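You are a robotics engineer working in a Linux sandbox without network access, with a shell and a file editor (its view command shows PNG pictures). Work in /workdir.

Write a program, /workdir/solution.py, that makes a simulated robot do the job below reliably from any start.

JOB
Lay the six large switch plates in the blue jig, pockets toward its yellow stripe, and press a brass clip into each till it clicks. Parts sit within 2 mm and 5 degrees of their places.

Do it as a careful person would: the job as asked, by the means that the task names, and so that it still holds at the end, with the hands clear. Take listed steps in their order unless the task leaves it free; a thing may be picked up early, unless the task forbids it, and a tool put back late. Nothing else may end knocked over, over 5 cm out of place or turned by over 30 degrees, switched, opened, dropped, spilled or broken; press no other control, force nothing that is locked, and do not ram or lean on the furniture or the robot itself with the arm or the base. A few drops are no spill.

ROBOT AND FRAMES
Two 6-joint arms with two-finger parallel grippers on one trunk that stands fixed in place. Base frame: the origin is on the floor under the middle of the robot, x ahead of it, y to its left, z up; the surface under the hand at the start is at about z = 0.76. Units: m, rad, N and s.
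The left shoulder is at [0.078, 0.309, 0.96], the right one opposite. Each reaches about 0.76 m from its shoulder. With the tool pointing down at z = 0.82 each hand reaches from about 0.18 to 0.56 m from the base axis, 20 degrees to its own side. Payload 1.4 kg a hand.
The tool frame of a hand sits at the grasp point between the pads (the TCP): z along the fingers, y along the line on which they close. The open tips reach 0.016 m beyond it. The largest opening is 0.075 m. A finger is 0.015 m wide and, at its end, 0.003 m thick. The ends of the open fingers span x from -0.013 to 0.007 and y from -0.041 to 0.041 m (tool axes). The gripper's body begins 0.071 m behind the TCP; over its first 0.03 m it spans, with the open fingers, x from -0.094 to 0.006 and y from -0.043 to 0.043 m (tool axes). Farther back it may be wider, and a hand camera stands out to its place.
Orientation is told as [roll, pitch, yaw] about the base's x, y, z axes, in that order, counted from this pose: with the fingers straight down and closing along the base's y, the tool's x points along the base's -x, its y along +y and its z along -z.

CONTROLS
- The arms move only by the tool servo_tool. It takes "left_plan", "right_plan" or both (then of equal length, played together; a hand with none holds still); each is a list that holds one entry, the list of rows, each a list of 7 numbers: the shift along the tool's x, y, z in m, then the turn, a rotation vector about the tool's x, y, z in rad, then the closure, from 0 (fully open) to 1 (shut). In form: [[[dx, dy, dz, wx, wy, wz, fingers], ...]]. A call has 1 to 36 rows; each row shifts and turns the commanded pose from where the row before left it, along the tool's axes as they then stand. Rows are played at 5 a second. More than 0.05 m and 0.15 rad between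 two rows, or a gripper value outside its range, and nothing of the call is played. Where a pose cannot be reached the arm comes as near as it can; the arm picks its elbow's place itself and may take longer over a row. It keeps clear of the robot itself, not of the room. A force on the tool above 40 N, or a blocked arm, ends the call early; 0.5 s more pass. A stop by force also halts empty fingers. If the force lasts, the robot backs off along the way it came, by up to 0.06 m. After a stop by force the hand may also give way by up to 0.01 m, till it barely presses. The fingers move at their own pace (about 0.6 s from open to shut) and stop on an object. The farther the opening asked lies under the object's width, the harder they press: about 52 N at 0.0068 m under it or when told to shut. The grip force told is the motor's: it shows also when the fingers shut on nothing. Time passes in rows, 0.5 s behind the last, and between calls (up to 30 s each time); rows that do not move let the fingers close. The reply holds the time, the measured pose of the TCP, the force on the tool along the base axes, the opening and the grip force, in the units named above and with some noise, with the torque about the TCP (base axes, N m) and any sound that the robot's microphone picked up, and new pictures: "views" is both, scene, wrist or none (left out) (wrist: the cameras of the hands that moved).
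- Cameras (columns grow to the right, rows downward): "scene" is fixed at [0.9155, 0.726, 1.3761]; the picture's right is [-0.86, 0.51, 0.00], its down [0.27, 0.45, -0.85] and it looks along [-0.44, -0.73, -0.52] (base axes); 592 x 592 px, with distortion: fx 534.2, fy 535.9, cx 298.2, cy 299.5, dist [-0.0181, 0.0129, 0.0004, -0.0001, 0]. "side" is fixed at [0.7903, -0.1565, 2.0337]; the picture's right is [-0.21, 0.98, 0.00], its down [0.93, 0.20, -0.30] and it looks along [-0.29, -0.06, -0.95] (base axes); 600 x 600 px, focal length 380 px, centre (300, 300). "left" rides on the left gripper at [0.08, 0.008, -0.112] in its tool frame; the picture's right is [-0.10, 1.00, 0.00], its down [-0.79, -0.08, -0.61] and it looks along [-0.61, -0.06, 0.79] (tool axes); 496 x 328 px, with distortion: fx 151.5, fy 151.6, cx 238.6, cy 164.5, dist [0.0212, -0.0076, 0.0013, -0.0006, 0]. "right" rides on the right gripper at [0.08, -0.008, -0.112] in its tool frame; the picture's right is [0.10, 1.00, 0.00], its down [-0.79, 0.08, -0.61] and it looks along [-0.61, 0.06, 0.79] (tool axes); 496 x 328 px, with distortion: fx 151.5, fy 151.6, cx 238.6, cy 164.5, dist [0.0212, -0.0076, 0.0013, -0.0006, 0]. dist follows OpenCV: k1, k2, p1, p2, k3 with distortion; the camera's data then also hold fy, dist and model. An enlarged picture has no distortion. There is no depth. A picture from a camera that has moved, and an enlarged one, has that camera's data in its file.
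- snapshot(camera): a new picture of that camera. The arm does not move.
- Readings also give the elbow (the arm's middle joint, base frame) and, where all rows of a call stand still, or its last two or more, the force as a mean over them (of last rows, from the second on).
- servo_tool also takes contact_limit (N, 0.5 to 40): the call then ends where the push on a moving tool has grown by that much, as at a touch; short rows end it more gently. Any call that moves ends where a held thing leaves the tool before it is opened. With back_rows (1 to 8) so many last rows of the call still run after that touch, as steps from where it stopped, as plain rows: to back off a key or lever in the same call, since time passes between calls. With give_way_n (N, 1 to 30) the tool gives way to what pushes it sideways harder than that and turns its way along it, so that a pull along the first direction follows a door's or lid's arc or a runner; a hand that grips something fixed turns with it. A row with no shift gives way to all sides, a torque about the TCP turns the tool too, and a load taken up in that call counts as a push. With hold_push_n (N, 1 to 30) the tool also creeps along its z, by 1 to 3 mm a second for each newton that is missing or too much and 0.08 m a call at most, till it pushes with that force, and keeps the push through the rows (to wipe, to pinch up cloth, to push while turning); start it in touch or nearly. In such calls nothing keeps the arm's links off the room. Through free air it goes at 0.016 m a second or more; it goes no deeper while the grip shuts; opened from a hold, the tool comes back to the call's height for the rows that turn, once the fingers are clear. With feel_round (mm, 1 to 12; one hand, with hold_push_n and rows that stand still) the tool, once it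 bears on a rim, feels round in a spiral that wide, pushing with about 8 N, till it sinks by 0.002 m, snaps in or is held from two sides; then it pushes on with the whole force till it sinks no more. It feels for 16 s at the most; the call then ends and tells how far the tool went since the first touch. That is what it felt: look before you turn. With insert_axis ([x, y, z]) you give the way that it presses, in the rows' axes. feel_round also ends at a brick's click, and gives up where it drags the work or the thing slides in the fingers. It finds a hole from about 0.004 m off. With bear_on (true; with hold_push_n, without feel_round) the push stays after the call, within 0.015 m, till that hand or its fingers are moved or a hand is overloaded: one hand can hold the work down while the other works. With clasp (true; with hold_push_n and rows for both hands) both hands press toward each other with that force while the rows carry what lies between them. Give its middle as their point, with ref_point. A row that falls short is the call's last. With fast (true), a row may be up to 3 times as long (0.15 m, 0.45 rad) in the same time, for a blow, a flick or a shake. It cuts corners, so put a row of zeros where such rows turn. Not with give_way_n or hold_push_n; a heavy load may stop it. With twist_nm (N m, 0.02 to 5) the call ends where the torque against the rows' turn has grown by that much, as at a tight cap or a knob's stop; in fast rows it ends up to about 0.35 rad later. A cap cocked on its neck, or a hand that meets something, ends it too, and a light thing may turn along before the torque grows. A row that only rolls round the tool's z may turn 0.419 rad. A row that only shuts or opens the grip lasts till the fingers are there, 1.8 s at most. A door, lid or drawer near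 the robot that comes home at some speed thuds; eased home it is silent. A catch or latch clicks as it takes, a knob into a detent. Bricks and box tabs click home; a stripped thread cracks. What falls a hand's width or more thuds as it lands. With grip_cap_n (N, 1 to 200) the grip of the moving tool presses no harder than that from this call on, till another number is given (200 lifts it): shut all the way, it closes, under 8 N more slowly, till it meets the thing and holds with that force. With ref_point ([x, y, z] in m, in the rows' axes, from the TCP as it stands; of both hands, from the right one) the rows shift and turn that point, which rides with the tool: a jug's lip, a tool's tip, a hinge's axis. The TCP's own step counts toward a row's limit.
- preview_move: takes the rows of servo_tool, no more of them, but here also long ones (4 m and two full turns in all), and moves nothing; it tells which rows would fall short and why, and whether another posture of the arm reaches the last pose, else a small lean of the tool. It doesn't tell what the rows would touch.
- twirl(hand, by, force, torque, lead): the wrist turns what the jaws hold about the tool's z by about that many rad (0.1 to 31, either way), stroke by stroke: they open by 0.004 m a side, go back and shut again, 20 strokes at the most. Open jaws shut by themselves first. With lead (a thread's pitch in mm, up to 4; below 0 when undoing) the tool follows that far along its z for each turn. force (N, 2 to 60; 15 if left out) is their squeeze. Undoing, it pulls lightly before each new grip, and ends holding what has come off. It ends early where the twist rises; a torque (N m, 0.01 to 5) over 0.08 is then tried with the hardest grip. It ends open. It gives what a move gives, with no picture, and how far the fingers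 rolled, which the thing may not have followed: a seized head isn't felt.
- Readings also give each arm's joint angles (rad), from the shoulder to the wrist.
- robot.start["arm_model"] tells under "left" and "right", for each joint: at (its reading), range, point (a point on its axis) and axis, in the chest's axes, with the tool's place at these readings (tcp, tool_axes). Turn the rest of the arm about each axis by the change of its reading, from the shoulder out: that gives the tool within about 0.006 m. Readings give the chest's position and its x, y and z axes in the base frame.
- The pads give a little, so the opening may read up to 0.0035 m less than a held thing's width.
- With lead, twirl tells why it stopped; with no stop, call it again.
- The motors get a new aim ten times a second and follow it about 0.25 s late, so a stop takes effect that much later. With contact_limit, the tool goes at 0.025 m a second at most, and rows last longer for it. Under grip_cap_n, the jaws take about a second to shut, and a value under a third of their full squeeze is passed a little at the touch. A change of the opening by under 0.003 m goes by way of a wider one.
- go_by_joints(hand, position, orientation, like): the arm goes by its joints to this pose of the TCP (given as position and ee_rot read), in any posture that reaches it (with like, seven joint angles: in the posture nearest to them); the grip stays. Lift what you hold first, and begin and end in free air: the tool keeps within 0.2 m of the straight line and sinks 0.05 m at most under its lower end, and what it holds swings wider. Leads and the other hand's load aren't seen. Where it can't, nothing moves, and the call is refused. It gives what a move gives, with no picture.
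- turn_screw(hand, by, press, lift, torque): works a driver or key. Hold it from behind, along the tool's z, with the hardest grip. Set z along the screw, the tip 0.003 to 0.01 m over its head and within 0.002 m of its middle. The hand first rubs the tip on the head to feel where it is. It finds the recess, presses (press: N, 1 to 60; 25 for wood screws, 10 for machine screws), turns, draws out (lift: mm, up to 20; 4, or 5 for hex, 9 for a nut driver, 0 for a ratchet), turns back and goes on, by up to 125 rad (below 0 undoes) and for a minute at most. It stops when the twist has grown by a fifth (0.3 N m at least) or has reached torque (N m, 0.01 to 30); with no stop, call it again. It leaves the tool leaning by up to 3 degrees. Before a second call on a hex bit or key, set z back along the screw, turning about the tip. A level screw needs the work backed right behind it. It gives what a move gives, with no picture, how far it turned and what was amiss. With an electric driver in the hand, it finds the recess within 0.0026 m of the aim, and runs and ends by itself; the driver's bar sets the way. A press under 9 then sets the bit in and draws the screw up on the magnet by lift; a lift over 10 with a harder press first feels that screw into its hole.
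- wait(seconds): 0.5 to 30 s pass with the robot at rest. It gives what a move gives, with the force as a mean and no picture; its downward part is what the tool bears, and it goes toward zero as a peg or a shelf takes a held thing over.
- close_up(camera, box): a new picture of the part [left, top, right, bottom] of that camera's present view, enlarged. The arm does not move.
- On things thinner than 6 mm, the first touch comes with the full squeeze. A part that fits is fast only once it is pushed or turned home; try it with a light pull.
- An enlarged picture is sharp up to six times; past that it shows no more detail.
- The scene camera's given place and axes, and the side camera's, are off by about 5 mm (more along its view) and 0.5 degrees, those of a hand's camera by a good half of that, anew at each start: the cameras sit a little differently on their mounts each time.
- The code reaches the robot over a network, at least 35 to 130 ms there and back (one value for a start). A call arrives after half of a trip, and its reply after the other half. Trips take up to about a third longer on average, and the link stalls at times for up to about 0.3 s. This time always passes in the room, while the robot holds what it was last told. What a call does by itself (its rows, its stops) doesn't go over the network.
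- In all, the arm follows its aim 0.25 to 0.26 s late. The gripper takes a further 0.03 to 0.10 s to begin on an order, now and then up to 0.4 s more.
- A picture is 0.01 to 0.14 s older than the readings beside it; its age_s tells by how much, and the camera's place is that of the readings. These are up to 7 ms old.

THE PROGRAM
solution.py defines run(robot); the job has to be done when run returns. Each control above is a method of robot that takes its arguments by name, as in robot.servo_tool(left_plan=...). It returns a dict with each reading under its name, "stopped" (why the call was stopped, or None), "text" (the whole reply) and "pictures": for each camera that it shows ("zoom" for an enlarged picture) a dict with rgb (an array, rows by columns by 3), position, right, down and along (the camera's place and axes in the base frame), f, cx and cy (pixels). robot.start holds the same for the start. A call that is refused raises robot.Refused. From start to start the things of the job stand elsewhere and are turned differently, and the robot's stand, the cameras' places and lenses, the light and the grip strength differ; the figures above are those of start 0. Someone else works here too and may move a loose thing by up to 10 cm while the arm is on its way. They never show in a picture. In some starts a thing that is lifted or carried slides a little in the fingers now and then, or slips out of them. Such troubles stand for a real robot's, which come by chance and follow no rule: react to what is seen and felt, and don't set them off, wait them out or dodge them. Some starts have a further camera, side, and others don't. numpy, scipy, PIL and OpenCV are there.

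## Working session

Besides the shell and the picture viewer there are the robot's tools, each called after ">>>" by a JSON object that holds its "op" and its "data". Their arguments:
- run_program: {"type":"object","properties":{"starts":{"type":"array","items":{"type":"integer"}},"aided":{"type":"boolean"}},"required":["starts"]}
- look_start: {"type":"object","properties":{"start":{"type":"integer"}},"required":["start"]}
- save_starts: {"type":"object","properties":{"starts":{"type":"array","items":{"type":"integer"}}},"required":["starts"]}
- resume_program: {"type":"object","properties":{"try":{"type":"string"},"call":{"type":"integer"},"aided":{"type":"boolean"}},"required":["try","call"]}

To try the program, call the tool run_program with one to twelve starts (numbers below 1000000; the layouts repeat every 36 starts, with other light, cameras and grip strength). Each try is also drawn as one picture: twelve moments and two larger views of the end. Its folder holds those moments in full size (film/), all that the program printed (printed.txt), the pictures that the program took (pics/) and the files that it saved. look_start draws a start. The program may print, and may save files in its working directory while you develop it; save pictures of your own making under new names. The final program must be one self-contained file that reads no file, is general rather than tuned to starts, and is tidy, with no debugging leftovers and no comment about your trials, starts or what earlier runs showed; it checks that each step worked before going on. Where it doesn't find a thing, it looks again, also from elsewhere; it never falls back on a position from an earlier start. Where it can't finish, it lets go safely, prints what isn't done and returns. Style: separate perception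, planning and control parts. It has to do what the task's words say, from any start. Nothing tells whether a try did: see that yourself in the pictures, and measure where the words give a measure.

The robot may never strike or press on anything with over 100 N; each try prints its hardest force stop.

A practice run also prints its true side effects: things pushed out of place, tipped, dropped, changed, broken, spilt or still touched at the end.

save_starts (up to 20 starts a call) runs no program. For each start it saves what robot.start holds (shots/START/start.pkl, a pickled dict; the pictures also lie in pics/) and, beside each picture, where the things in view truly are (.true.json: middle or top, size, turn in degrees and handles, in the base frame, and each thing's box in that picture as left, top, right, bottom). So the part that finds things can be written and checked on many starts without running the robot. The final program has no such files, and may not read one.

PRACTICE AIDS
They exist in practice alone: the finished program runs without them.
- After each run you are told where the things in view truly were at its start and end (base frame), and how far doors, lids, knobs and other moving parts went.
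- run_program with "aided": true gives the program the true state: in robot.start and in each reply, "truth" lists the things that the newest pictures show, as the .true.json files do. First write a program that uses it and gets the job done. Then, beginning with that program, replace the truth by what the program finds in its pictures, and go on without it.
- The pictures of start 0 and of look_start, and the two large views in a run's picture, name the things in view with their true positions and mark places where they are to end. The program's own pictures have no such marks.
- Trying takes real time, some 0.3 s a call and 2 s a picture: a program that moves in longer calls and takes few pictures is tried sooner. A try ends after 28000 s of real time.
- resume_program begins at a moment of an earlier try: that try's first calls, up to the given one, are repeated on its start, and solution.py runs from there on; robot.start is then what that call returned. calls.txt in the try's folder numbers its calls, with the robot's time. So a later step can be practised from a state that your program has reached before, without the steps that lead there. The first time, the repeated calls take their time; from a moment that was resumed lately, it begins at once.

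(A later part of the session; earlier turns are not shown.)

>>> {"op": "run_program", "data": {"starts": [200,201,202,203,204,205,206,207,208,209,210,211]}}

```text
start 200: the program ran to its end; ended at 1244 s after 481 calls; force stops 0; side effects: none; picture: runs/029_start200/film.png
truly, at the start (base frame, m): large switch plate middle [0.497, -0.235, 0.765], turned 8.0 degrees; large switch plate middle [0.435, -0.325, 0.765], turned 14.0 degrees; large switch plate middle [0.57, -0.351, 0.765], turned -177.0 degrees; large switch plate middle [0.459, -0.41, 0.765], turned 165.0 degrees; large switch plate middle [0.597, -0.515, 0.765], turned 140.0 degrees; large switch plate middle [0.558, -0.439, 0.765], turned -25.0 degrees; brass contact clip middle [0.309, 0.282, 0.766], turned 158.0 degrees; brass contact clip middle [0.445, 0.287, 0.766], turned 49.0 degrees; brass contact clip middle [0.466, 0.209, 0.766], turned -148.0 degrees; brass contact clip middle [0.507, 0.325, 0.766], turned 72.0 degrees; brass contact clip middle [0.44, 0.095, 0.766], turned 3.0 degrees; brass contact clip middle [0.593, 0.114, 0.766], turned -162.0 degrees; steel clip dish middle [0.53, 0.025, 0.765], turned 94.0 degrees; moulded switch plate middle [0.649, 0.096, 0.762], turned -56.0 degrees; moulded switch plate middle [0.666, 0.083, 0.767], turned -96.0 degrees; moulded switch plate middle [0.664, 0.031, 0.767], turned -148.0 degrees
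truly, at the end (base frame, m): large switch plate middle [0.395, -0.029, 0.773], turned 0.0 degrees; large switch plate middle [0.395, 0.013, 0.773], turned 0.0 degrees; large switch plate middle [0.395, -0.155, 0.773], turned 0.0 degrees; large switch plate middle [0.395, -0.113, 0.773], turned 0.0 degrees; large switch plate middle [0.395, -0.071, 0.773], turned 0.0 degrees; large switch plate middle [0.395, 0.056, 0.773], turned 0.0 degrees; brass contact clip middle [0.405, 0.013, 0.779], turned 180.0 degrees; brass contact clip middle [0.404, 0.056, 0.779], turned 0.0 degrees; brass contact clip middle [0.404, -0.029, 0.779], turned -180.0 degrees; brass contact clip middle [0.405, -0.071, 0.779], turned 0.0 degrees; brass contact clip middle [0.405, -0.113, 0.779], turned -1.0 degrees; brass contact clip middle [0.404, -0.155, 0.779], turned 0.0 degrees; press lever middle [0.566, -0.771, 1.047], turned to -0.0 degrees (shut 0.0, open 95.0); microfibre cloth middle [0.308, -0.838, 0.763]
truly, parts that move: press lever turns from 0 (shut) to 95 (open) degrees: -0 at the start, -0 to -0 on the way, -0 at the end; pliers handle turns from 0 (shut) to 17 (open) degrees: 0 at the start, 0 to 0 on the way, 0 at the end
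Setback: the plate is not under the hand.
Setback: a plate is no longer where it was.
Setback: the clip does not stand free on the table.
All six plates are in the jig with their clips clicked in.
t 1244 calls 481 cpu 261

start 201: the program ran to its end; ended at 1187 s after 483 calls; force stops 0; side effects: none; picture: runs/029_start201/film.png
truly, at the start (base frame, m): large switch plate middle [0.541, -0.248, 0.765], turned -80.0 degrees; large switch plate middle [0.427, -0.231, 0.765], turned 41.0 degrees; large switch plate middle [0.597, -0.12, 0.765], turned -163.0 degrees; large switch plate middle [0.501, -0.082, 0.765], turned -113.0 degrees; large switch plate middle [0.481, -0.407, 0.765], turned -154.0 degrees; large switch plate middle [0.647, -0.333, 0.765], turned 84.0 degrees; brass contact clip middle [0.439, 0.26, 0.766], turned -17.0 degrees; brass contact clip middle [0.514, 0.239, 0.766], turned 93.0 degrees; brass contact clip middle [0.597, 0.265, 0.766], turned -46.0 degrees; brass contact clip middle [0.455, -0.001, 0.766], turned 21.0 degrees; brass contact clip middle [0.548, 0.251, 0.766], turned -77.0 degrees; brass contact clip middle [0.642, 0.347, 0.766], turned 22.0 degrees; press lever middle [0.566, -0.721, 1.047], turned to -0.0 degrees (shut 0.0, open 95.0); microfibre cloth middle [0.308, -0.788, 0.763]
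truly, at the end (base frame, m): large switch plate middle [0.395, 0.021, 0.773], turned 0.0 degrees; large switch plate middle [0.395, -0.105, 0.773], turned 0.0 degrees; large switch plate middle [0.395, 0.063, 0.773], turned 0.0 degrees; large switch plate middle [0.395, 0.105, 0.773], turned 0.0 degrees; large switch plate middle [0.395, -0.063, 0.773], turned 0.0 degrees; large switch plate middle [0.395, -0.021, 0.773], turned 0.0 degrees; brass contact clip middle [0.404, 0.105, 0.779], turned 0.0 degrees; brass contact clip middle [0.404, -0.021, 0.779], turned 0.0 degrees; brass contact clip middle [0.405, -0.063, 0.779], turned 0.0 degrees; brass contact clip middle [0.404, -0.105, 0.779], turned 0.0 degrees; brass contact clip middle [0.405, 0.063, 0.779], turned 180.0 degrees; brass contact clip middle [0.404, 0.021, 0.779], turned 0.0 degrees; press lever middle [0.566, -0.721, 1.047], turned to -0.0 degrees (shut 0.0, open 95.0); microfibre cloth middle [0.308, -0.788, 0.763]
truly, parts that move: press lever turns from 0 (shut) to 95 (open) degrees: -0 at the start, -0 to -0 on the way, -0 at the end; press ram slides from 0 (shut) to 62 (open) mm: -0 at the start, -0 to -0 on the way, -0 at the end; probe arm turns from -48 (shut) to 0 (open) degrees: -48 at the start, -48 to -48 on the way, -48 at the end
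All six plates are in the jig with their clips clicked in.
t 1187 calls 483 cpu 217

start 202: the program ran to its end; ended at 1227 s after 484 calls; force stops 0; side effects: none; picture: runs/029_start202/film.png
truly, at the start (base frame, m): large switch plate middle [0.446, -0.318, 0.765], turned -13.0 degrees; large switch plate middle [0.433, -0.373, 0.765], turned 11.0 degrees; large switch plate middle [0.522, -0.374, 0.765], turned -95.0 degrees; large switch plate middle [0.541, -0.294, 0.765], turned 58.0 degrees; large switch plate middle [0.663, -0.471, 0.765], turned -83.0 degrees; large switch plate middle [0.525, -0.208, 0.765], turned 93.0 degrees; brass contact clip middle [0.321, -0.225, 0.766], turned -95.0 degrees; brass contact clip middle [0.462, 0.154, 0.766], turned 125.0 degrees; brass contact clip middle [0.555, 0.168, 0.766], turned -121.0 degrees; brass contact clip middle [0.548, -0.144, 0.766], turned 92.0 degrees; brass contact clip middle [0.543, 0.245, 0.766], turned -93.0 degrees; brass contact clip middle [0.482, 0.09, 0.766], turned -153.0 degrees; contact clip middle [0.51, -0.058, 0.765], turned 129.0 degrees; contact clip middle [0.527, -0.06, 0.765], turned 106.0 degrees; contact clip middle [0.516, -0.046, 0.765], turned 108.0 degrees; contact clip middle [0.513, -0.03, 0.765], turned -134.0 degrees
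truly, at the end (base frame, m): large switch plate middle [0.395, -0.163, 0.773], turned 0.0 degrees; large switch plate middle [0.395, -0.205, 0.773], turned 0.0 degrees; large switch plate middle [0.395, -0.121, 0.773], turned 0.0 degrees; large switch plate middle [0.395, -0.079, 0.773], turned 0.0 degrees; large switch plate middle [0.395, 0.005, 0.773], turned 0.0 degrees; large switch plate middle [0.395, -0.037, 0.773], turned 0.0 degrees; brass contact clip middle [0.404, -0.205, 0.779], turned 180.0 degrees; brass contact clip middle [0.404, 0.005, 0.779], turned -180.0 degrees; brass contact clip middle [0.405, -0.121, 0.779], turned -179.0 degrees; brass contact clip middle [0.404, -0.163, 0.779], turned 180.0 degrees; brass contact clip middle [0.405, -0.079, 0.779], turned 0.0 degrees; brass contact clip middle [0.405, -0.037, 0.779], turned -179.0 degrees
Setback: the right arm stopped: stopped in row 7 (right hand): the held thing left the tool; the commanded pose is now the measured one.
All six plates are in the jig with their clips clicked in.
t 1227 calls 484 cpu 265

start 203: the program ran to its end; ended at 1177 s after 486 calls; force stops 0; side effects: none; picture: runs/029_start203/film.png
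truly, at the start (base frame, m): large switch plate middle [0.524, -0.292, 0.765], turned 124.0 degrees; large switch plate middle [0.437, -0.148, 0.765], turned 19.0 degrees; large switch plate middle [0.558, -0.22, 0.765], turned 0.0 degrees; large switch plate middle [0.623, -0.372, 0.765], turned -161.0 degrees; large switch plate middle [0.542, -0.063, 0.765], turned -57.0 degrees; large switch plate middle [0.527, -0.377, 0.765], turned 24.0 degrees; brass contact clip middle [0.637, 0.336, 0.766], turned -169.0 degrees; brass contact clip middle [0.466, 0.401, 0.766], turned 80.0 degrees; brass contact clip middle [0.482, 0.254, 0.766], turned 68.0 degrees; brass contact clip middle [0.504, 0.034, 0.766], turned -142.0 degrees; brass contact clip middle [0.595, -0.006, 0.766], turned 42.0 degrees; brass contact clip middle [0.597, 0.301, 0.766], turned -109.0 degrees; steel clip dish middle [0.53, 0.125, 0.765], turned 94.0 degrees; assembled switch plate middle [0.624, -0.208, 0.762], turned 84.0 degrees; assembled switch plate middle [0.63, -0.17, 0.762], turned 85.0 degrees; assembled switch plate middle [0.641, -0.21, 0.762], turned 85.0 degrees
truly, at the end (base frame, m): large switch plate middle [0.395, 0.155, 0.773], turned 0.0 degrees; large switch plate middle [0.395, -0.055, 0.773], turned 0.0 degrees; large switch plate middle [0.395, 0.071, 0.773], turned 0.0 degrees; large switch plate middle [0.395, -0.013, 0.773], turned 0.0 degrees; large switch plate middle [0.395, 0.113, 0.773], turned 0.0 degrees; large switch plate middle [0.395, 0.029, 0.773], turned 0.0 degrees; brass contact clip middle [0.405, -0.013, 0.779], turned -180.0 degrees; brass contact clip middle [0.404, 0.155, 0.779], turned 0.0 degrees; brass contact clip middle [0.404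, 0.113, 0.779], turned 0.0 degrees; brass contact clip middle [0.404, 0.029, 0.779], turned 0.0 degrees; brass contact clip middle [0.405, -0.055, 0.779], turned 1.0 degrees; brass contact clip middle [0.404, 0.071, 0.779], turned 1.0 degrees; microfibre cloth middle [0.307, -0.738, 0.763]; press lever middle [0.566, -0.671, 1.047], turned to -0.0 degrees (shut 0.0, open 95.0); press ram middle [0.63, -0.714, 0.96], slid to -0.0 (shut 0.0, open 0.062)
truly, parts that move: press lever turns from 0 (shut) to 95 (open) degrees: -0 at the start, -0 to -0 on the way, -0 at the end; press ram slides from 0 (shut) to 62 (open) mm: -0 at the start, -0 to -0 on the way, -0 at the end; probe arm turns from -48 (shut) to 0 (open) degrees: -48 at the start, -48 to -48 on the way, -48 at the end; pliers handle turns from 0 (shut) to 17 (open) degrees: 0 at the start, 0 to 0 on the way, 0 at the end
All six plates are in the jig with their clips clicked in.
t 1177 calls 486 cpu 206

start 204: the program ran to its end; ended at 1105 s after 459 calls; force stops 0; side effects: none; picture: runs/029_start204/film.png
truly, at the start (base frame, m): large switch plate middle [0.615, -0.359, 0.765], turned -131.0 degrees; large switch plate middle [0.442, -0.292, 0.765], turned 6.0 degrees; large switch plate middle [0.486, -0.391, 0.765], turned 116.0 degrees; large switch plate middle [0.521, -0.226, 0.765], turned 140.0 degrees; large switch plate middle [0.479, -0.072, 0.765], turned -65.0 degrees; large switch plate middle [0.553, -0.081, 0.765], turned -25.0 degrees; brass contact clip middle [0.627, 0.222, 0.766], turned -67.0 degrees; brass contact clip middle [0.405, 0.192, 0.766], turned 72.0 degrees; brass contact clip middle [0.439, 0.16, 0.766], turned -85.0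 degrees; brass contact clip middle [0.579, 0.178, 0.766], turned 11.0 degrees; brass contact clip middle [0.508, 0.251, 0.766], turned -44.0 degrees; brass contact clip middle [0.609, 0.296, 0.766], turned -101.0 degrees; assembled switch plate middle [0.624, -0.258, 0.762], turned 84.0 degrees; assembled switch plate middle [0.63, -0.22, 0.762], turned 85.0 degrees; fitted contact clip middle [0.631, -0.214, 0.763], turned 85.0 degrees; assembled switch plate middle [0.639, -0.183, 0.762], turned 85.0 degrees
truly, at the end (base frame, m): large switch plate middle [0.395, 0.105, 0.773], turned 0.0 degrees; large switch plate middle [0.395, -0.105, 0.773], turned 0.0 degrees; large switch plate middle [0.395, -0.063, 0.773], turned 0.0 degrees; large switch plate middle [0.395, 0.021, 0.773], turned 0.0 degrees; large switch plate middle [0.395, -0.021, 0.773], turned 0.0 degrees; large switch plate middle [0.395, 0.063, 0.773], turned 0.0 degrees; brass contact clip middle [0.405, -0.105, 0.779], turned 180.0 degrees; brass contact clip middle [0.404, 0.105, 0.779], turned 0.0 degrees; brass contact clip middle [0.404, 0.063, 0.779], turned 180.0 degrees; brass contact clip middle [0.405, -0.063, 0.779], turned 0.0 degrees; brass contact clip middle [0.404, 0.021, 0.779], turned 0.0 degrees; brass contact clip middle [0.405, -0.021, 0.779], turned 180.0 degrees; microfibre cloth middle [0.307, -0.788, 0.763]; press lever middle [0.566, -0.721, 1.047], turned to -0.0 degrees (shut 0.0, open 95.0)
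truly, parts that move: press lever turns from 0 (shut) to 95 (open) degrees: -0 at the start, -0 to -0 on the way, -0 at the end; press ram slides from 0 (shut) to 62 (open) mm: -0 at the start, -0 to -0 on the way, -0 at the end; probe arm turns from -48 (shut) to 0 (open) degrees: -48 at the start, -48 to -48 on the way, -48 at the end
All six plates are in the jig with their clips clicked in.
t 1105 calls 459 cpu 207

start 205: the program ran to its end; ended at 1092 s after 447 calls; force stops 0; side effects: none; picture: runs/029_start205/film.png
truly, at the start (base frame, m): large switch plate middle [0.455, -0.238, 0.765], turned -139.0 degrees; large switch plate middle [0.43, -0.322, 0.765], turned 26.0 degrees; large switch plate middle [0.466, -0.519, 0.765], turned 147.0 degrees; large switch plate middle [0.55, -0.233, 0.765], turned 18.0 degrees; large switch plate middle [0.512, -0.39, 0.765], turned 17.0 degrees; large switch plate middle [0.626, -0.467, 0.765], turned 6.0 degrees; brass contact clip middle [0.503, -0.107, 0.766], turned 67.0 degrees; brass contact clip middle [0.389, 0.202, 0.766], turned -75.0 degrees; brass contact clip middle [0.456, 0.075, 0.766], turned -169.0 degrees; brass contact clip middle [0.585, -0.161, 0.766], turned 147.0 degrees; brass contact clip middle [0.539, -0.145, 0.766], turned 152.0 degrees; brass contact clip middle [0.521, 0.258, 0.766], turned -83.0 degrees; contact clip middle [0.513, 0.02, 0.765], turned -134.0 degrees; contact clip middle [0.51, -0.008, 0.765], turned 129.0 degrees; contact clip middle [0.516, 0.004, 0.765], turned 108.0 degrees; contact clip middle [0.522, 0.036, 0.765], turned -161.0 degrees
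truly, at the end (base frame, m): large switch plate middle [0.395, -0.071, 0.773], turned 0.0 degrees; large switch plate middle [0.395, -0.113, 0.773], turned 0.0 degrees; large switch plate middle [0.395, -0.155, 0.773], turned 0.0 degrees; large switch plate middle [0.395, 0.055, 0.773], turned 0.0 degrees; large switch plate middle [0.395, 0.013, 0.773], turned 0.0 degrees; large switch plate middle [0.395, -0.029, 0.773], turned 0.0 degrees; brass contact clip middle [0.404, -0.071, 0.779], turned 0.0 degrees; brass contact clip middle [0.404, 0.055, 0.779], turned 0.0 degrees; brass contact clip middle [0.405, -0.029, 0.779], turned -180.0 degrees; brass contact clip middle [0.405, -0.155, 0.779], turned -180.0 degrees; brass contact clip middle [0.405, -0.113, 0.779], turned -180.0 degrees; brass contact clip middle [0.404, 0.013, 0.779], turned -180.0 degrees; press lever middle [0.566, -0.771, 1.047], turned to -0.0 degrees (shut 0.0, open 95.0); microfibre cloth middle [0.307, -0.838, 0.763]
truly, parts that move: press lever turns from 0 (shut) to 95 (open) degrees: -0 at the start, -0 to -0 on the way, -0 at the end
All six plates are in the jig with their clips clicked in.
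t 1092 calls 447 cpu 206

start 206: the program ran to its end; ended at 2789 s after 1096 calls; force stops 0; side effects: none; picture: runs/029_start206/film.png
truly, at the start (base frame, m): large switch plate middle [0.486, -0.056, 0.765], turned -96.0 degrees; large switch plate middle [0.436, -0.27, 0.765], turned 7.0 degrees; large switch plate middle [0.601, -0.455, 0.765], turned -169.0 degrees; large switch plate middle [0.537, -0.11, 0.765], turned 87.0 degrees; large switch plate middle [0.508, -0.192, 0.765], turned -22.0 degrees; large switch plate middle [0.567, -0.325, 0.765], turned -57.0 degrees; brass contact clip middle [0.467, 0.321, 0.766], turned 173.0 degrees; brass contact clip middle [0.453, 0.193, 0.766], turned -143.0 degrees; brass contact clip middle [0.504, 0.216, 0.766], turned 106.0 degrees; brass contact clip middle [0.45, 0.357, 0.766], turned -9.0 degrees; brass contact clip middle [0.57, 0.263, 0.766], turned -140.0 degrees; brass contact clip middle [0.489, 0.401, 0.766], turned -112.0 degrees; contact clip middle [0.522, 0.086, 0.765], turned -161.0 degrees; contact clip middle [0.513, 0.07, 0.765], turned -134.0 degrees; contact clip middle [0.542, 0.092, 0.765], turned 171.0 degrees; contact clip middle [0.526, 0.068, 0.765], turned -104.0 degrees
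truly, at the end (base frame, m): large switch plate middle [0.395, 0.021, 0.773], turned 0.0 degrees; large switch plate middle [0.395, -0.105, 0.773], turned 0.0 degrees; large switch plate middle [0.395, -0.062, 0.773], turned 0.0 degrees; large switch plate middle [0.395, 0.063, 0.773], turned 0.0 degrees; large switch plate middle [0.395, -0.021, 0.773], turned 0.0 degrees; large switch plate middle [0.395, 0.105, 0.773], turned 0.0 degrees; brass contact clip middle [0.404, -0.105, 0.779], turned 179.0 degrees; brass contact clip middle [0.405, 0.022, 0.779], turned -180.0 degrees; brass contact clip middle [0.404, 0.063, 0.779], turned 0.0 degrees; brass contact clip middle [0.404, 0.105, 0.779], turned 0.0 degrees; brass contact clip middle [0.405, -0.021, 0.779], turned -180.0 degrees; brass contact clip middle [0.404, -0.062, 0.779], turned -1.0 degrees; press lever middle [0.566, -0.721, 1.047], turned to -0.0 degrees (shut 0.0, open 95.0); microfibre cloth middle [0.308, -0.788, 0.763]
truly, parts that move: press lever turns from 0 (shut) to 95 (open) degrees: -0 at the start, -0 to -0 on the way, -0 at the end; press ram slides from 0 (shut) to 62 (open) mm: -0 at the start, -0 to -0 on the way, -0 at the end; probe arm turns from -48 (shut) to 0 (open) degrees: -48 at the start, -48 to -48 on the way, -48 at the end
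Setback: the plate is not under the hand.
Setback: a plate is no longer where it was.
Setback: the clip does not go into its seat.
The plate of slot 5 is not in its seat.
Setback: a clip is no longer where it was.
Setback: the fingers did not close on the clip.
Setback: the fingers did not close on the clip.
Setback: the fingers did not close on the clip.
Setback: the clip does not go into its seat.
The plate of slot 1 is not in its seat.
The plate of slot 2 is not in its seat.
Setback: the clip does not go into its seat.
The plate of slot 5 is not in its seat.
Not done: not all clips have clicked.
t 2789 calls 1096 cpu 562

start 207: the program ran to its end; ended at 1078 s after 449 calls; force stops 0; side effects: none; picture: runs/029_start207/film.png
truly, at the start (base frame, m): large switch plate middle [0.539, -0.037, 0.765], turned 104.0 degrees; large switch plate middle [0.436, -0.193, 0.765], turned 0.0 degrees; large switch plate middle [0.58, -0.199, 0.765], turned 77.0 degrees; large switch plate middle [0.514, -0.239, 0.765], turned -176.0 degrees; large switch plate middle [0.445, -0.415, 0.765], turned 54.0 degrees; large switch plate middle [0.544, -0.331, 0.765], turned -104.0 degrees; brass contact clip middle [0.297, 0.2, 0.766], turned 71.0 degrees; brass contact clip middle [0.434, 0.361, 0.766], turned 92.0 degrees; brass contact clip middle [0.582, 0.277, 0.766], turned -145.0 degrees; brass contact clip middle [0.478, 0.306, 0.766], turned -38.0 degrees; brass contact clip middle [0.596, 0.171, 0.766], turned 138.0 degrees; brass contact clip middle [0.541, 0.171, 0.766], turned -97.0 degrees; steel clip dish middle [0.53, 0.075, 0.765], turned 94.0 degrees; moulded switch plate middle [0.649, 0.145, 0.762], turned -56.0 degrees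; moulded switch plate middle [0.666, 0.132, 0.767], turned -96.0 degrees; press lever middle [0.566, -0.721, 1.047], turned to -0.0 degrees (shut 0.0, open 95.0)
truly, at the end (base frame, m): large switch plate middle [0.395, 0.105, 0.773], turned 0.0 degrees; large switch plate middle [0.395, -0.063, 0.773], turned 0.0 degrees; large switch plate middle [0.395, 0.063, 0.773], turned 0.0 degrees; large switch plate middle [0.395, 0.021, 0.773], turned 0.0 degrees; large switch plate middle [0.395, -0.105, 0.773], turned 0.0 degrees; large switch plate middle [0.395, -0.021, 0.773], turned 0.0 degrees; brass contact clip middle [0.404, 0.021, 0.779], turned 0.0 degrees; brass contact clip middle [0.405, 0.105, 0.779], turned 0.0 degrees; brass contact clip middle [0.405, -0.063, 0.779], turned -180.0 degrees; brass contact clip middle [0.405, 0.063, 0.779], turned 0.0 degrees; brass contact clip middle [0.405, -0.105, 0.779], turned -180.0 degrees; brass contact clip middle [0.405, -0.021, 0.779], turned 180.0 degrees; press lever middle [0.566, -0.721, 1.047], turned to -0.0 degrees (shut 0.0, open 95.0); microfibre cloth middle [0.307, -0.788, 0.763]
truly, parts that move: press lever turns from 0 (shut) to 95 (open) degrees: -0 at the start, -0 to -0 on the way, -0 at the end; press ram slides from 0 (shut) to 62 (open) mm: -0 at the start, -0 to -0 on the way, -0 at the end; probe arm turns from -48 (shut) to 0 (open) degrees: -48 at the start, -48 to -48 on the way, -48 at the end; pliers handle turns from 0 (shut) to 17 (open) degrees: 0 at the start, 0 to 0 on the way, 0 at the end
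All six plates are in the jig with their clips clicked in.
t 1078 calls 449 cpu 201

start 208: the program ran to its end; ended at 1149 s after 437 calls; force stops 0; side effects: none; picture: runs/029_start208/film.png
truly, at the start (base frame, m): large switch plate middle [0.518, -0.219, 0.765], turned 12.0 degrees; large switch plate middle [0.433, -0.322, 0.765], turned 18.0 degrees; large switch plate middle [0.562, -0.118, 0.765], turned -60.0 degrees; large switch plate middle [0.551, -0.416, 0.765], turned -166.0 degrees; large switch plate middle [0.474, -0.461, 0.765], turned 27.0 degrees; large switch plate middle [0.534, -0.318, 0.765], turned -55.0 degrees; brass contact clip middle [0.546, 0.153, 0.766], turned 179.0 degrees; brass contact clip middle [0.315, 0.06, 0.766], turned -45.0 degrees; brass contact clip middle [0.455, -0.007, 0.766], turned 75.0 degrees; brass contact clip middle [0.457, -0.142, 0.766], turned -141.0 degrees; brass contact clip middle [0.507, 0.21, 0.766], turned -53.0 degrees; brass contact clip middle [0.492, 0.127, 0.766], turned -4.0 degrees; contact clip middle [0.51, -0.008, 0.765], turned 129.0 degrees; contact clip middle [0.513, 0.02, 0.765], turned -134.0 degrees; contact clip middle [0.516, 0.004, 0.765], turned 108.0 degrees; contact clip middle [0.522, 0.036, 0.765], turned -161.0 degrees
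truly, at the end (base frame, m): large switch plate middle [0.395, -0.029, 0.773], turned 0.0 degrees; large switch plate middle [0.395, -0.113, 0.773], turned 0.0 degrees; large switch plate middle [0.395, 0.055, 0.773], turned 0.0 degrees; large switch plate middle [0.395, -0.155, 0.773], turned 0.0 degrees; large switch plate middle [0.395, -0.071, 0.773], turned 0.0 degrees; large switch plate middle [0.395, 0.013, 0.773], turned 0.0 degrees; brass contact clip middle [0.405, 0.013, 0.779], turned 0.0 degrees; brass contact clip middle [0.404, -0.113, 0.779], turned 180.0 degrees; brass contact clip middle [0.404, -0.071, 0.779], turned 179.0 degrees; brass contact clip middle [0.405, -0.155, 0.779], turned 179.0 degrees; brass contact clip middle [0.405, 0.055, 0.779], turned 0.0 degrees; brass contact clip middle [0.405, -0.029, 0.779], turned 0.0 degrees; press lever middle [0.566, -0.771, 1.047], turned to -0.0 degrees (shut 0.0, open 95.0); microfibre cloth middle [0.307, -0.838, 0.763]
truly, parts that move: press lever turns from 0 (shut) to 95 (open) degrees: -0 at the start, -0 to -0 on the way, -0 at the end
Setback: the plate is not under the hand.
Setback: a plate is no longer where it was.
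All six plates are in the jig with their clips clicked in.
t 1149 calls 437 cpu 257

start 209: the program ran to its end; ended at 1291 s after 515 calls; force stops 0; side effects: none; picture: runs/029_start209/film.png
truly, at the start (base frame, m): large switch plate middle [0.464, 0.052, 0.765], turned 71.0 degrees; large switch plate middle [0.441, -0.128, 0.765], turned 13.0 degrees; large switch plate middle [0.543, -0.384, 0.765], turned 145.0 degrees; large switch plate middle [0.53, 0.011, 0.765], turned -118.0 degrees; large switch plate middle [0.487, -0.203, 0.765], turned -134.0 degrees; large switch plate middle [0.506, -0.103, 0.765], turned -100.0 degrees; brass contact clip middle [0.667, 0.384, 0.766], turned 14.0 degrees; brass contact clip middle [0.518, 0.324, 0.766], turned -20.0 degrees; brass contact clip middle [0.535, 0.387, 0.766], turned 74.0 degrees; brass contact clip middle [0.47, 0.41, 0.766], turned -38.0 degrees; brass contact clip middle [0.575, 0.302, 0.766], turned 41.0 degrees; brass contact clip middle [0.47, 0.327, 0.766], turned 172.0 degrees; press lever middle [0.566, -0.621, 1.047], turned to -0.0 degrees (shut 0.0, open 95.0); steel clip dish middle [0.53, 0.175, 0.765], turned 94.0 degrees; microfibre cloth middle [0.308, -0.688, 0.763]; press ram middle [0.63, -0.664, 0.96], slid to -0.0 (shut 0.0, open 0.062)
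truly, at the end (base frame, m): large switch plate middle [0.395, 0.164, 0.773], turned 0.0 degrees; large switch plate middle [0.395, 0.037, 0.773], turned 0.0 degrees; large switch plate middle [0.395, -0.005, 0.773], turned 0.0 degrees; large switch plate middle [0.395, 0.205, 0.773], turned 0.0 degrees; large switch plate middle [0.395, 0.079, 0.773], turned 0.0 degrees; large switch plate middle [0.395, 0.122, 0.773], turned 0.0 degrees; brass contact clip middle [0.405, 0.037, 0.779], turned -179.0 degrees; brass contact clip middle [0.404, 0.08, 0.779], turned 0.0 degrees; brass contact clip middle [0.404, 0.122, 0.779], turned -180.0 degrees; brass contact clip middle [0.404, 0.205, 0.779], turned 0.0 degrees; brass contact clip middle [0.404, -0.005, 0.779], turned 0.0 degrees; brass contact clip middle [0.404, 0.164, 0.779], turned 180.0 degrees; microfibre cloth middle [0.308, -0.688, 0.763]; press lever middle [0.566, -0.621, 1.047], turned to -0.0 degrees (shut 0.0, open 95.0); press ram middle [0.63, -0.664, 0.96], slid to -0.0 (shut 0.0, open 0.062)
truly, parts that move: press lever turns from 0 (shut) to 95 (open) degrees: -0 at the start, -0 to -0 on the way, -0 at the end; press ram slides from 0 (shut) to 62 (open) mm: -0 at the start, -0 to -0 on the way, -0 at the end; probe arm turns from -48 (shut) to 0 (open) degrees: -48 at the start, -48 to -48 on the way, -48 at the end
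Setback: the plate does not go into its seat.
Setback: the clip is not under the hand.
Setback: a clip is no longer where it was.
All six plates are in the jig with their clips clicked in.
t 1291 calls 515 cpu 262

start 210: the program ran to its end; ended at 1359 s after 543 calls; force stops 0; side effects: none; picture: runs/029_start210/film.png
truly, at the start (base frame, m): large switch plate middle [0.54, -0.363, 0.765], turned 28.0 degrees; large switch plate middle [0.441, -0.26, 0.765], turned 10.0 degrees; large switch plate middle [0.489, -0.487, 0.765], turned -80.0 degrees; large switch plate middle [0.561, -0.144, 0.765], turned -134.0 degrees; large switch plate middle [0.686, -0.393, 0.765], turned 35.0 degrees; large switch plate middle [0.462, -0.122, 0.765], turned 70.0 degrees; brass contact clip middle [0.278, 0.179, 0.766], turned 58.0 degrees; brass contact clip middle [0.261, 0.047, 0.766], turned -152.0 degrees; brass contact clip middle [0.622, 0.318, 0.766], turned -11.0 degrees; brass contact clip middle [0.525, 0.127, 0.766], turned -75.0 degrees; brass contact clip middle [0.564, 0.212, 0.766], turned -177.0 degrees; brass contact clip middle [0.522, 0.231, 0.766], turned 127.0 degrees; microfibre cloth middle [0.308, -0.838, 0.763]; press lever middle [0.566, -0.771, 1.047], turned to -0.0 degrees (shut 0.0, open 95.0)
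truly, at the end (base frame, m): large switch plate middle [0.395, -0.071, 0.773], turned 0.0 degrees; large switch plate middle [0.395, 0.014, 0.773], turned 0.0 degrees; large switch plate middle [0.395, -0.112, 0.773], turned 0.0 degrees; large switch plate middle [0.395, 0.055, 0.773], turned 0.0 degrees; large switch plate middle [0.395, -0.029, 0.773], turned 0.0 degrees; large switch plate middle [0.395, -0.155, 0.773], turned 0.0 degrees; brass contact clip middle [0.405, -0.112, 0.779], turned 0.0 degrees; brass contact clip middle [0.404, -0.155, 0.779], turned -180.0 degrees; brass contact clip middle [0.404, -0.071, 0.779], turned -180.0 degrees; brass contact clip middle [0.405, -0.029, 0.779], turned 0.0 degrees; brass contact clip middle [0.405, 0.014, 0.779], turned 0.0 degrees; brass contact clip middle [0.404, 0.055, 0.779], turned -180.0 degrees; press lever middle [0.566, -0.771, 1.047], turned to -0.0 degrees (shut 0.0, open 95.0); microfibre cloth middle [0.308, -0.838, 0.763]
truly, parts that move: press lever turns from 0 (shut) to 95 (open) degrees: -0 at the start, -0 to -0 on the way, -0 at the end
Setback: the plate is not under the hand.
Setback: a plate is no longer where it was.
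Setback: the clip does not go into its seat.
All six plates are in the jig with their clips clicked in.
t 1358 calls 543 cpu 265

start 211: the program ran to its end; ended at 1374 s after 546 calls; force stops 0; side effects: none; picture: runs/029_start211/film.png
truly, at the start (base frame, m): large switch plate middle [0.517, 0.033, 0.765], turned -119.0 degrees; large switch plate middle [0.439, -0.219, 0.765], turned 14.0 degrees; large switch plate middle [0.463, -0.304, 0.765], turned 59.0 degrees; large switch plate middle [0.614, -0.224, 0.765], turned -78.0 degrees; large switch plate middle [0.564, -0.107, 0.765], turned -140.0 degrees; large switch plate middle [0.603, -0.311, 0.765], turned -150.0 degrees; brass contact clip middle [0.657, 0.435, 0.766], turned -40.0 degrees; brass contact clip middle [0.372, 0.27, 0.766], turned -180.0 degrees; brass contact clip middle [0.445, 0.412, 0.766], turned 0.0 degrees; brass contact clip middle [0.443, -0.092, 0.766], turned 60.0 degrees; brass contact clip middle [0.602, -0.049, 0.766], turned 93.0 degrees; brass contact clip middle [0.551, 0.401, 0.766], turned -13.0 degrees; contact clip middle [0.51, 0.142, 0.765], turned 129.0 degrees; contact clip middle [0.513, 0.17, 0.765], turned -134.0 degrees; contact clip middle [0.516, 0.154, 0.765], turned 108.0 degrees; contact clip middle [0.527, 0.14, 0.765], turned 106.0 degrees
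truly, at the end (base frame, m): large switch plate middle [0.395, 0.205, 0.773], turned 0.0 degrees; large switch plate middle [0.395, -0.005, 0.773], turned 0.0 degrees; large switch plate middle [0.395, 0.037, 0.773], turned 0.0 degrees; large switch plate middle [0.395, 0.121, 0.773], turned 0.0 degrees; large switch plate middle [0.395, 0.163, 0.773], turned 0.0 degrees; large switch plate middle [0.395, 0.079, 0.773], turned 0.0 degrees; brass contact clip middle [0.404, 0.079, 0.779], turned 180.0 degrees; brass contact clip middle [0.404, 0.163, 0.779], turned 180.0 degrees; brass contact clip middle [0.404, 0.205, 0.779], turned 0.0 degrees; brass contact clip middle [0.405, -0.005, 0.779], turned 0.0 degrees; brass contact clip middle [0.404, 0.037, 0.779], turned -180.0 degrees; brass contact clip middle [0.405, 0.121, 0.779], turned 0.0 degrees; microfibre cloth middle [0.307, -0.688, 0.763]; press lever middle [0.566, -0.621, 1.047], turned to -0.0 degrees (shut 0.0, open 95.0); press ram middle [0.63, -0.664, 0.96], slid to -0.0 (shut 0.0, open 0.062)
truly, parts that move: press lever turns from 0 (shut) to 95 (open) degrees: -0 at the start, -0 to -0 on the way, -0 at the end; press ram slides from 0 (shut) to 62 (open) mm: -0 at the start, -0 to -0 on the way, -0 at the end; probe arm turns from -48 (shut) to 0 (open) degrees: -48 at the start, -48 to -48 on the way, -48 at the end
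Setback: the clip is not under the hand.
Setback: a clip is no longer where it was.
All six plates are in the jig with their clips clicked in.
t 1374 calls 546 cpu 234
```

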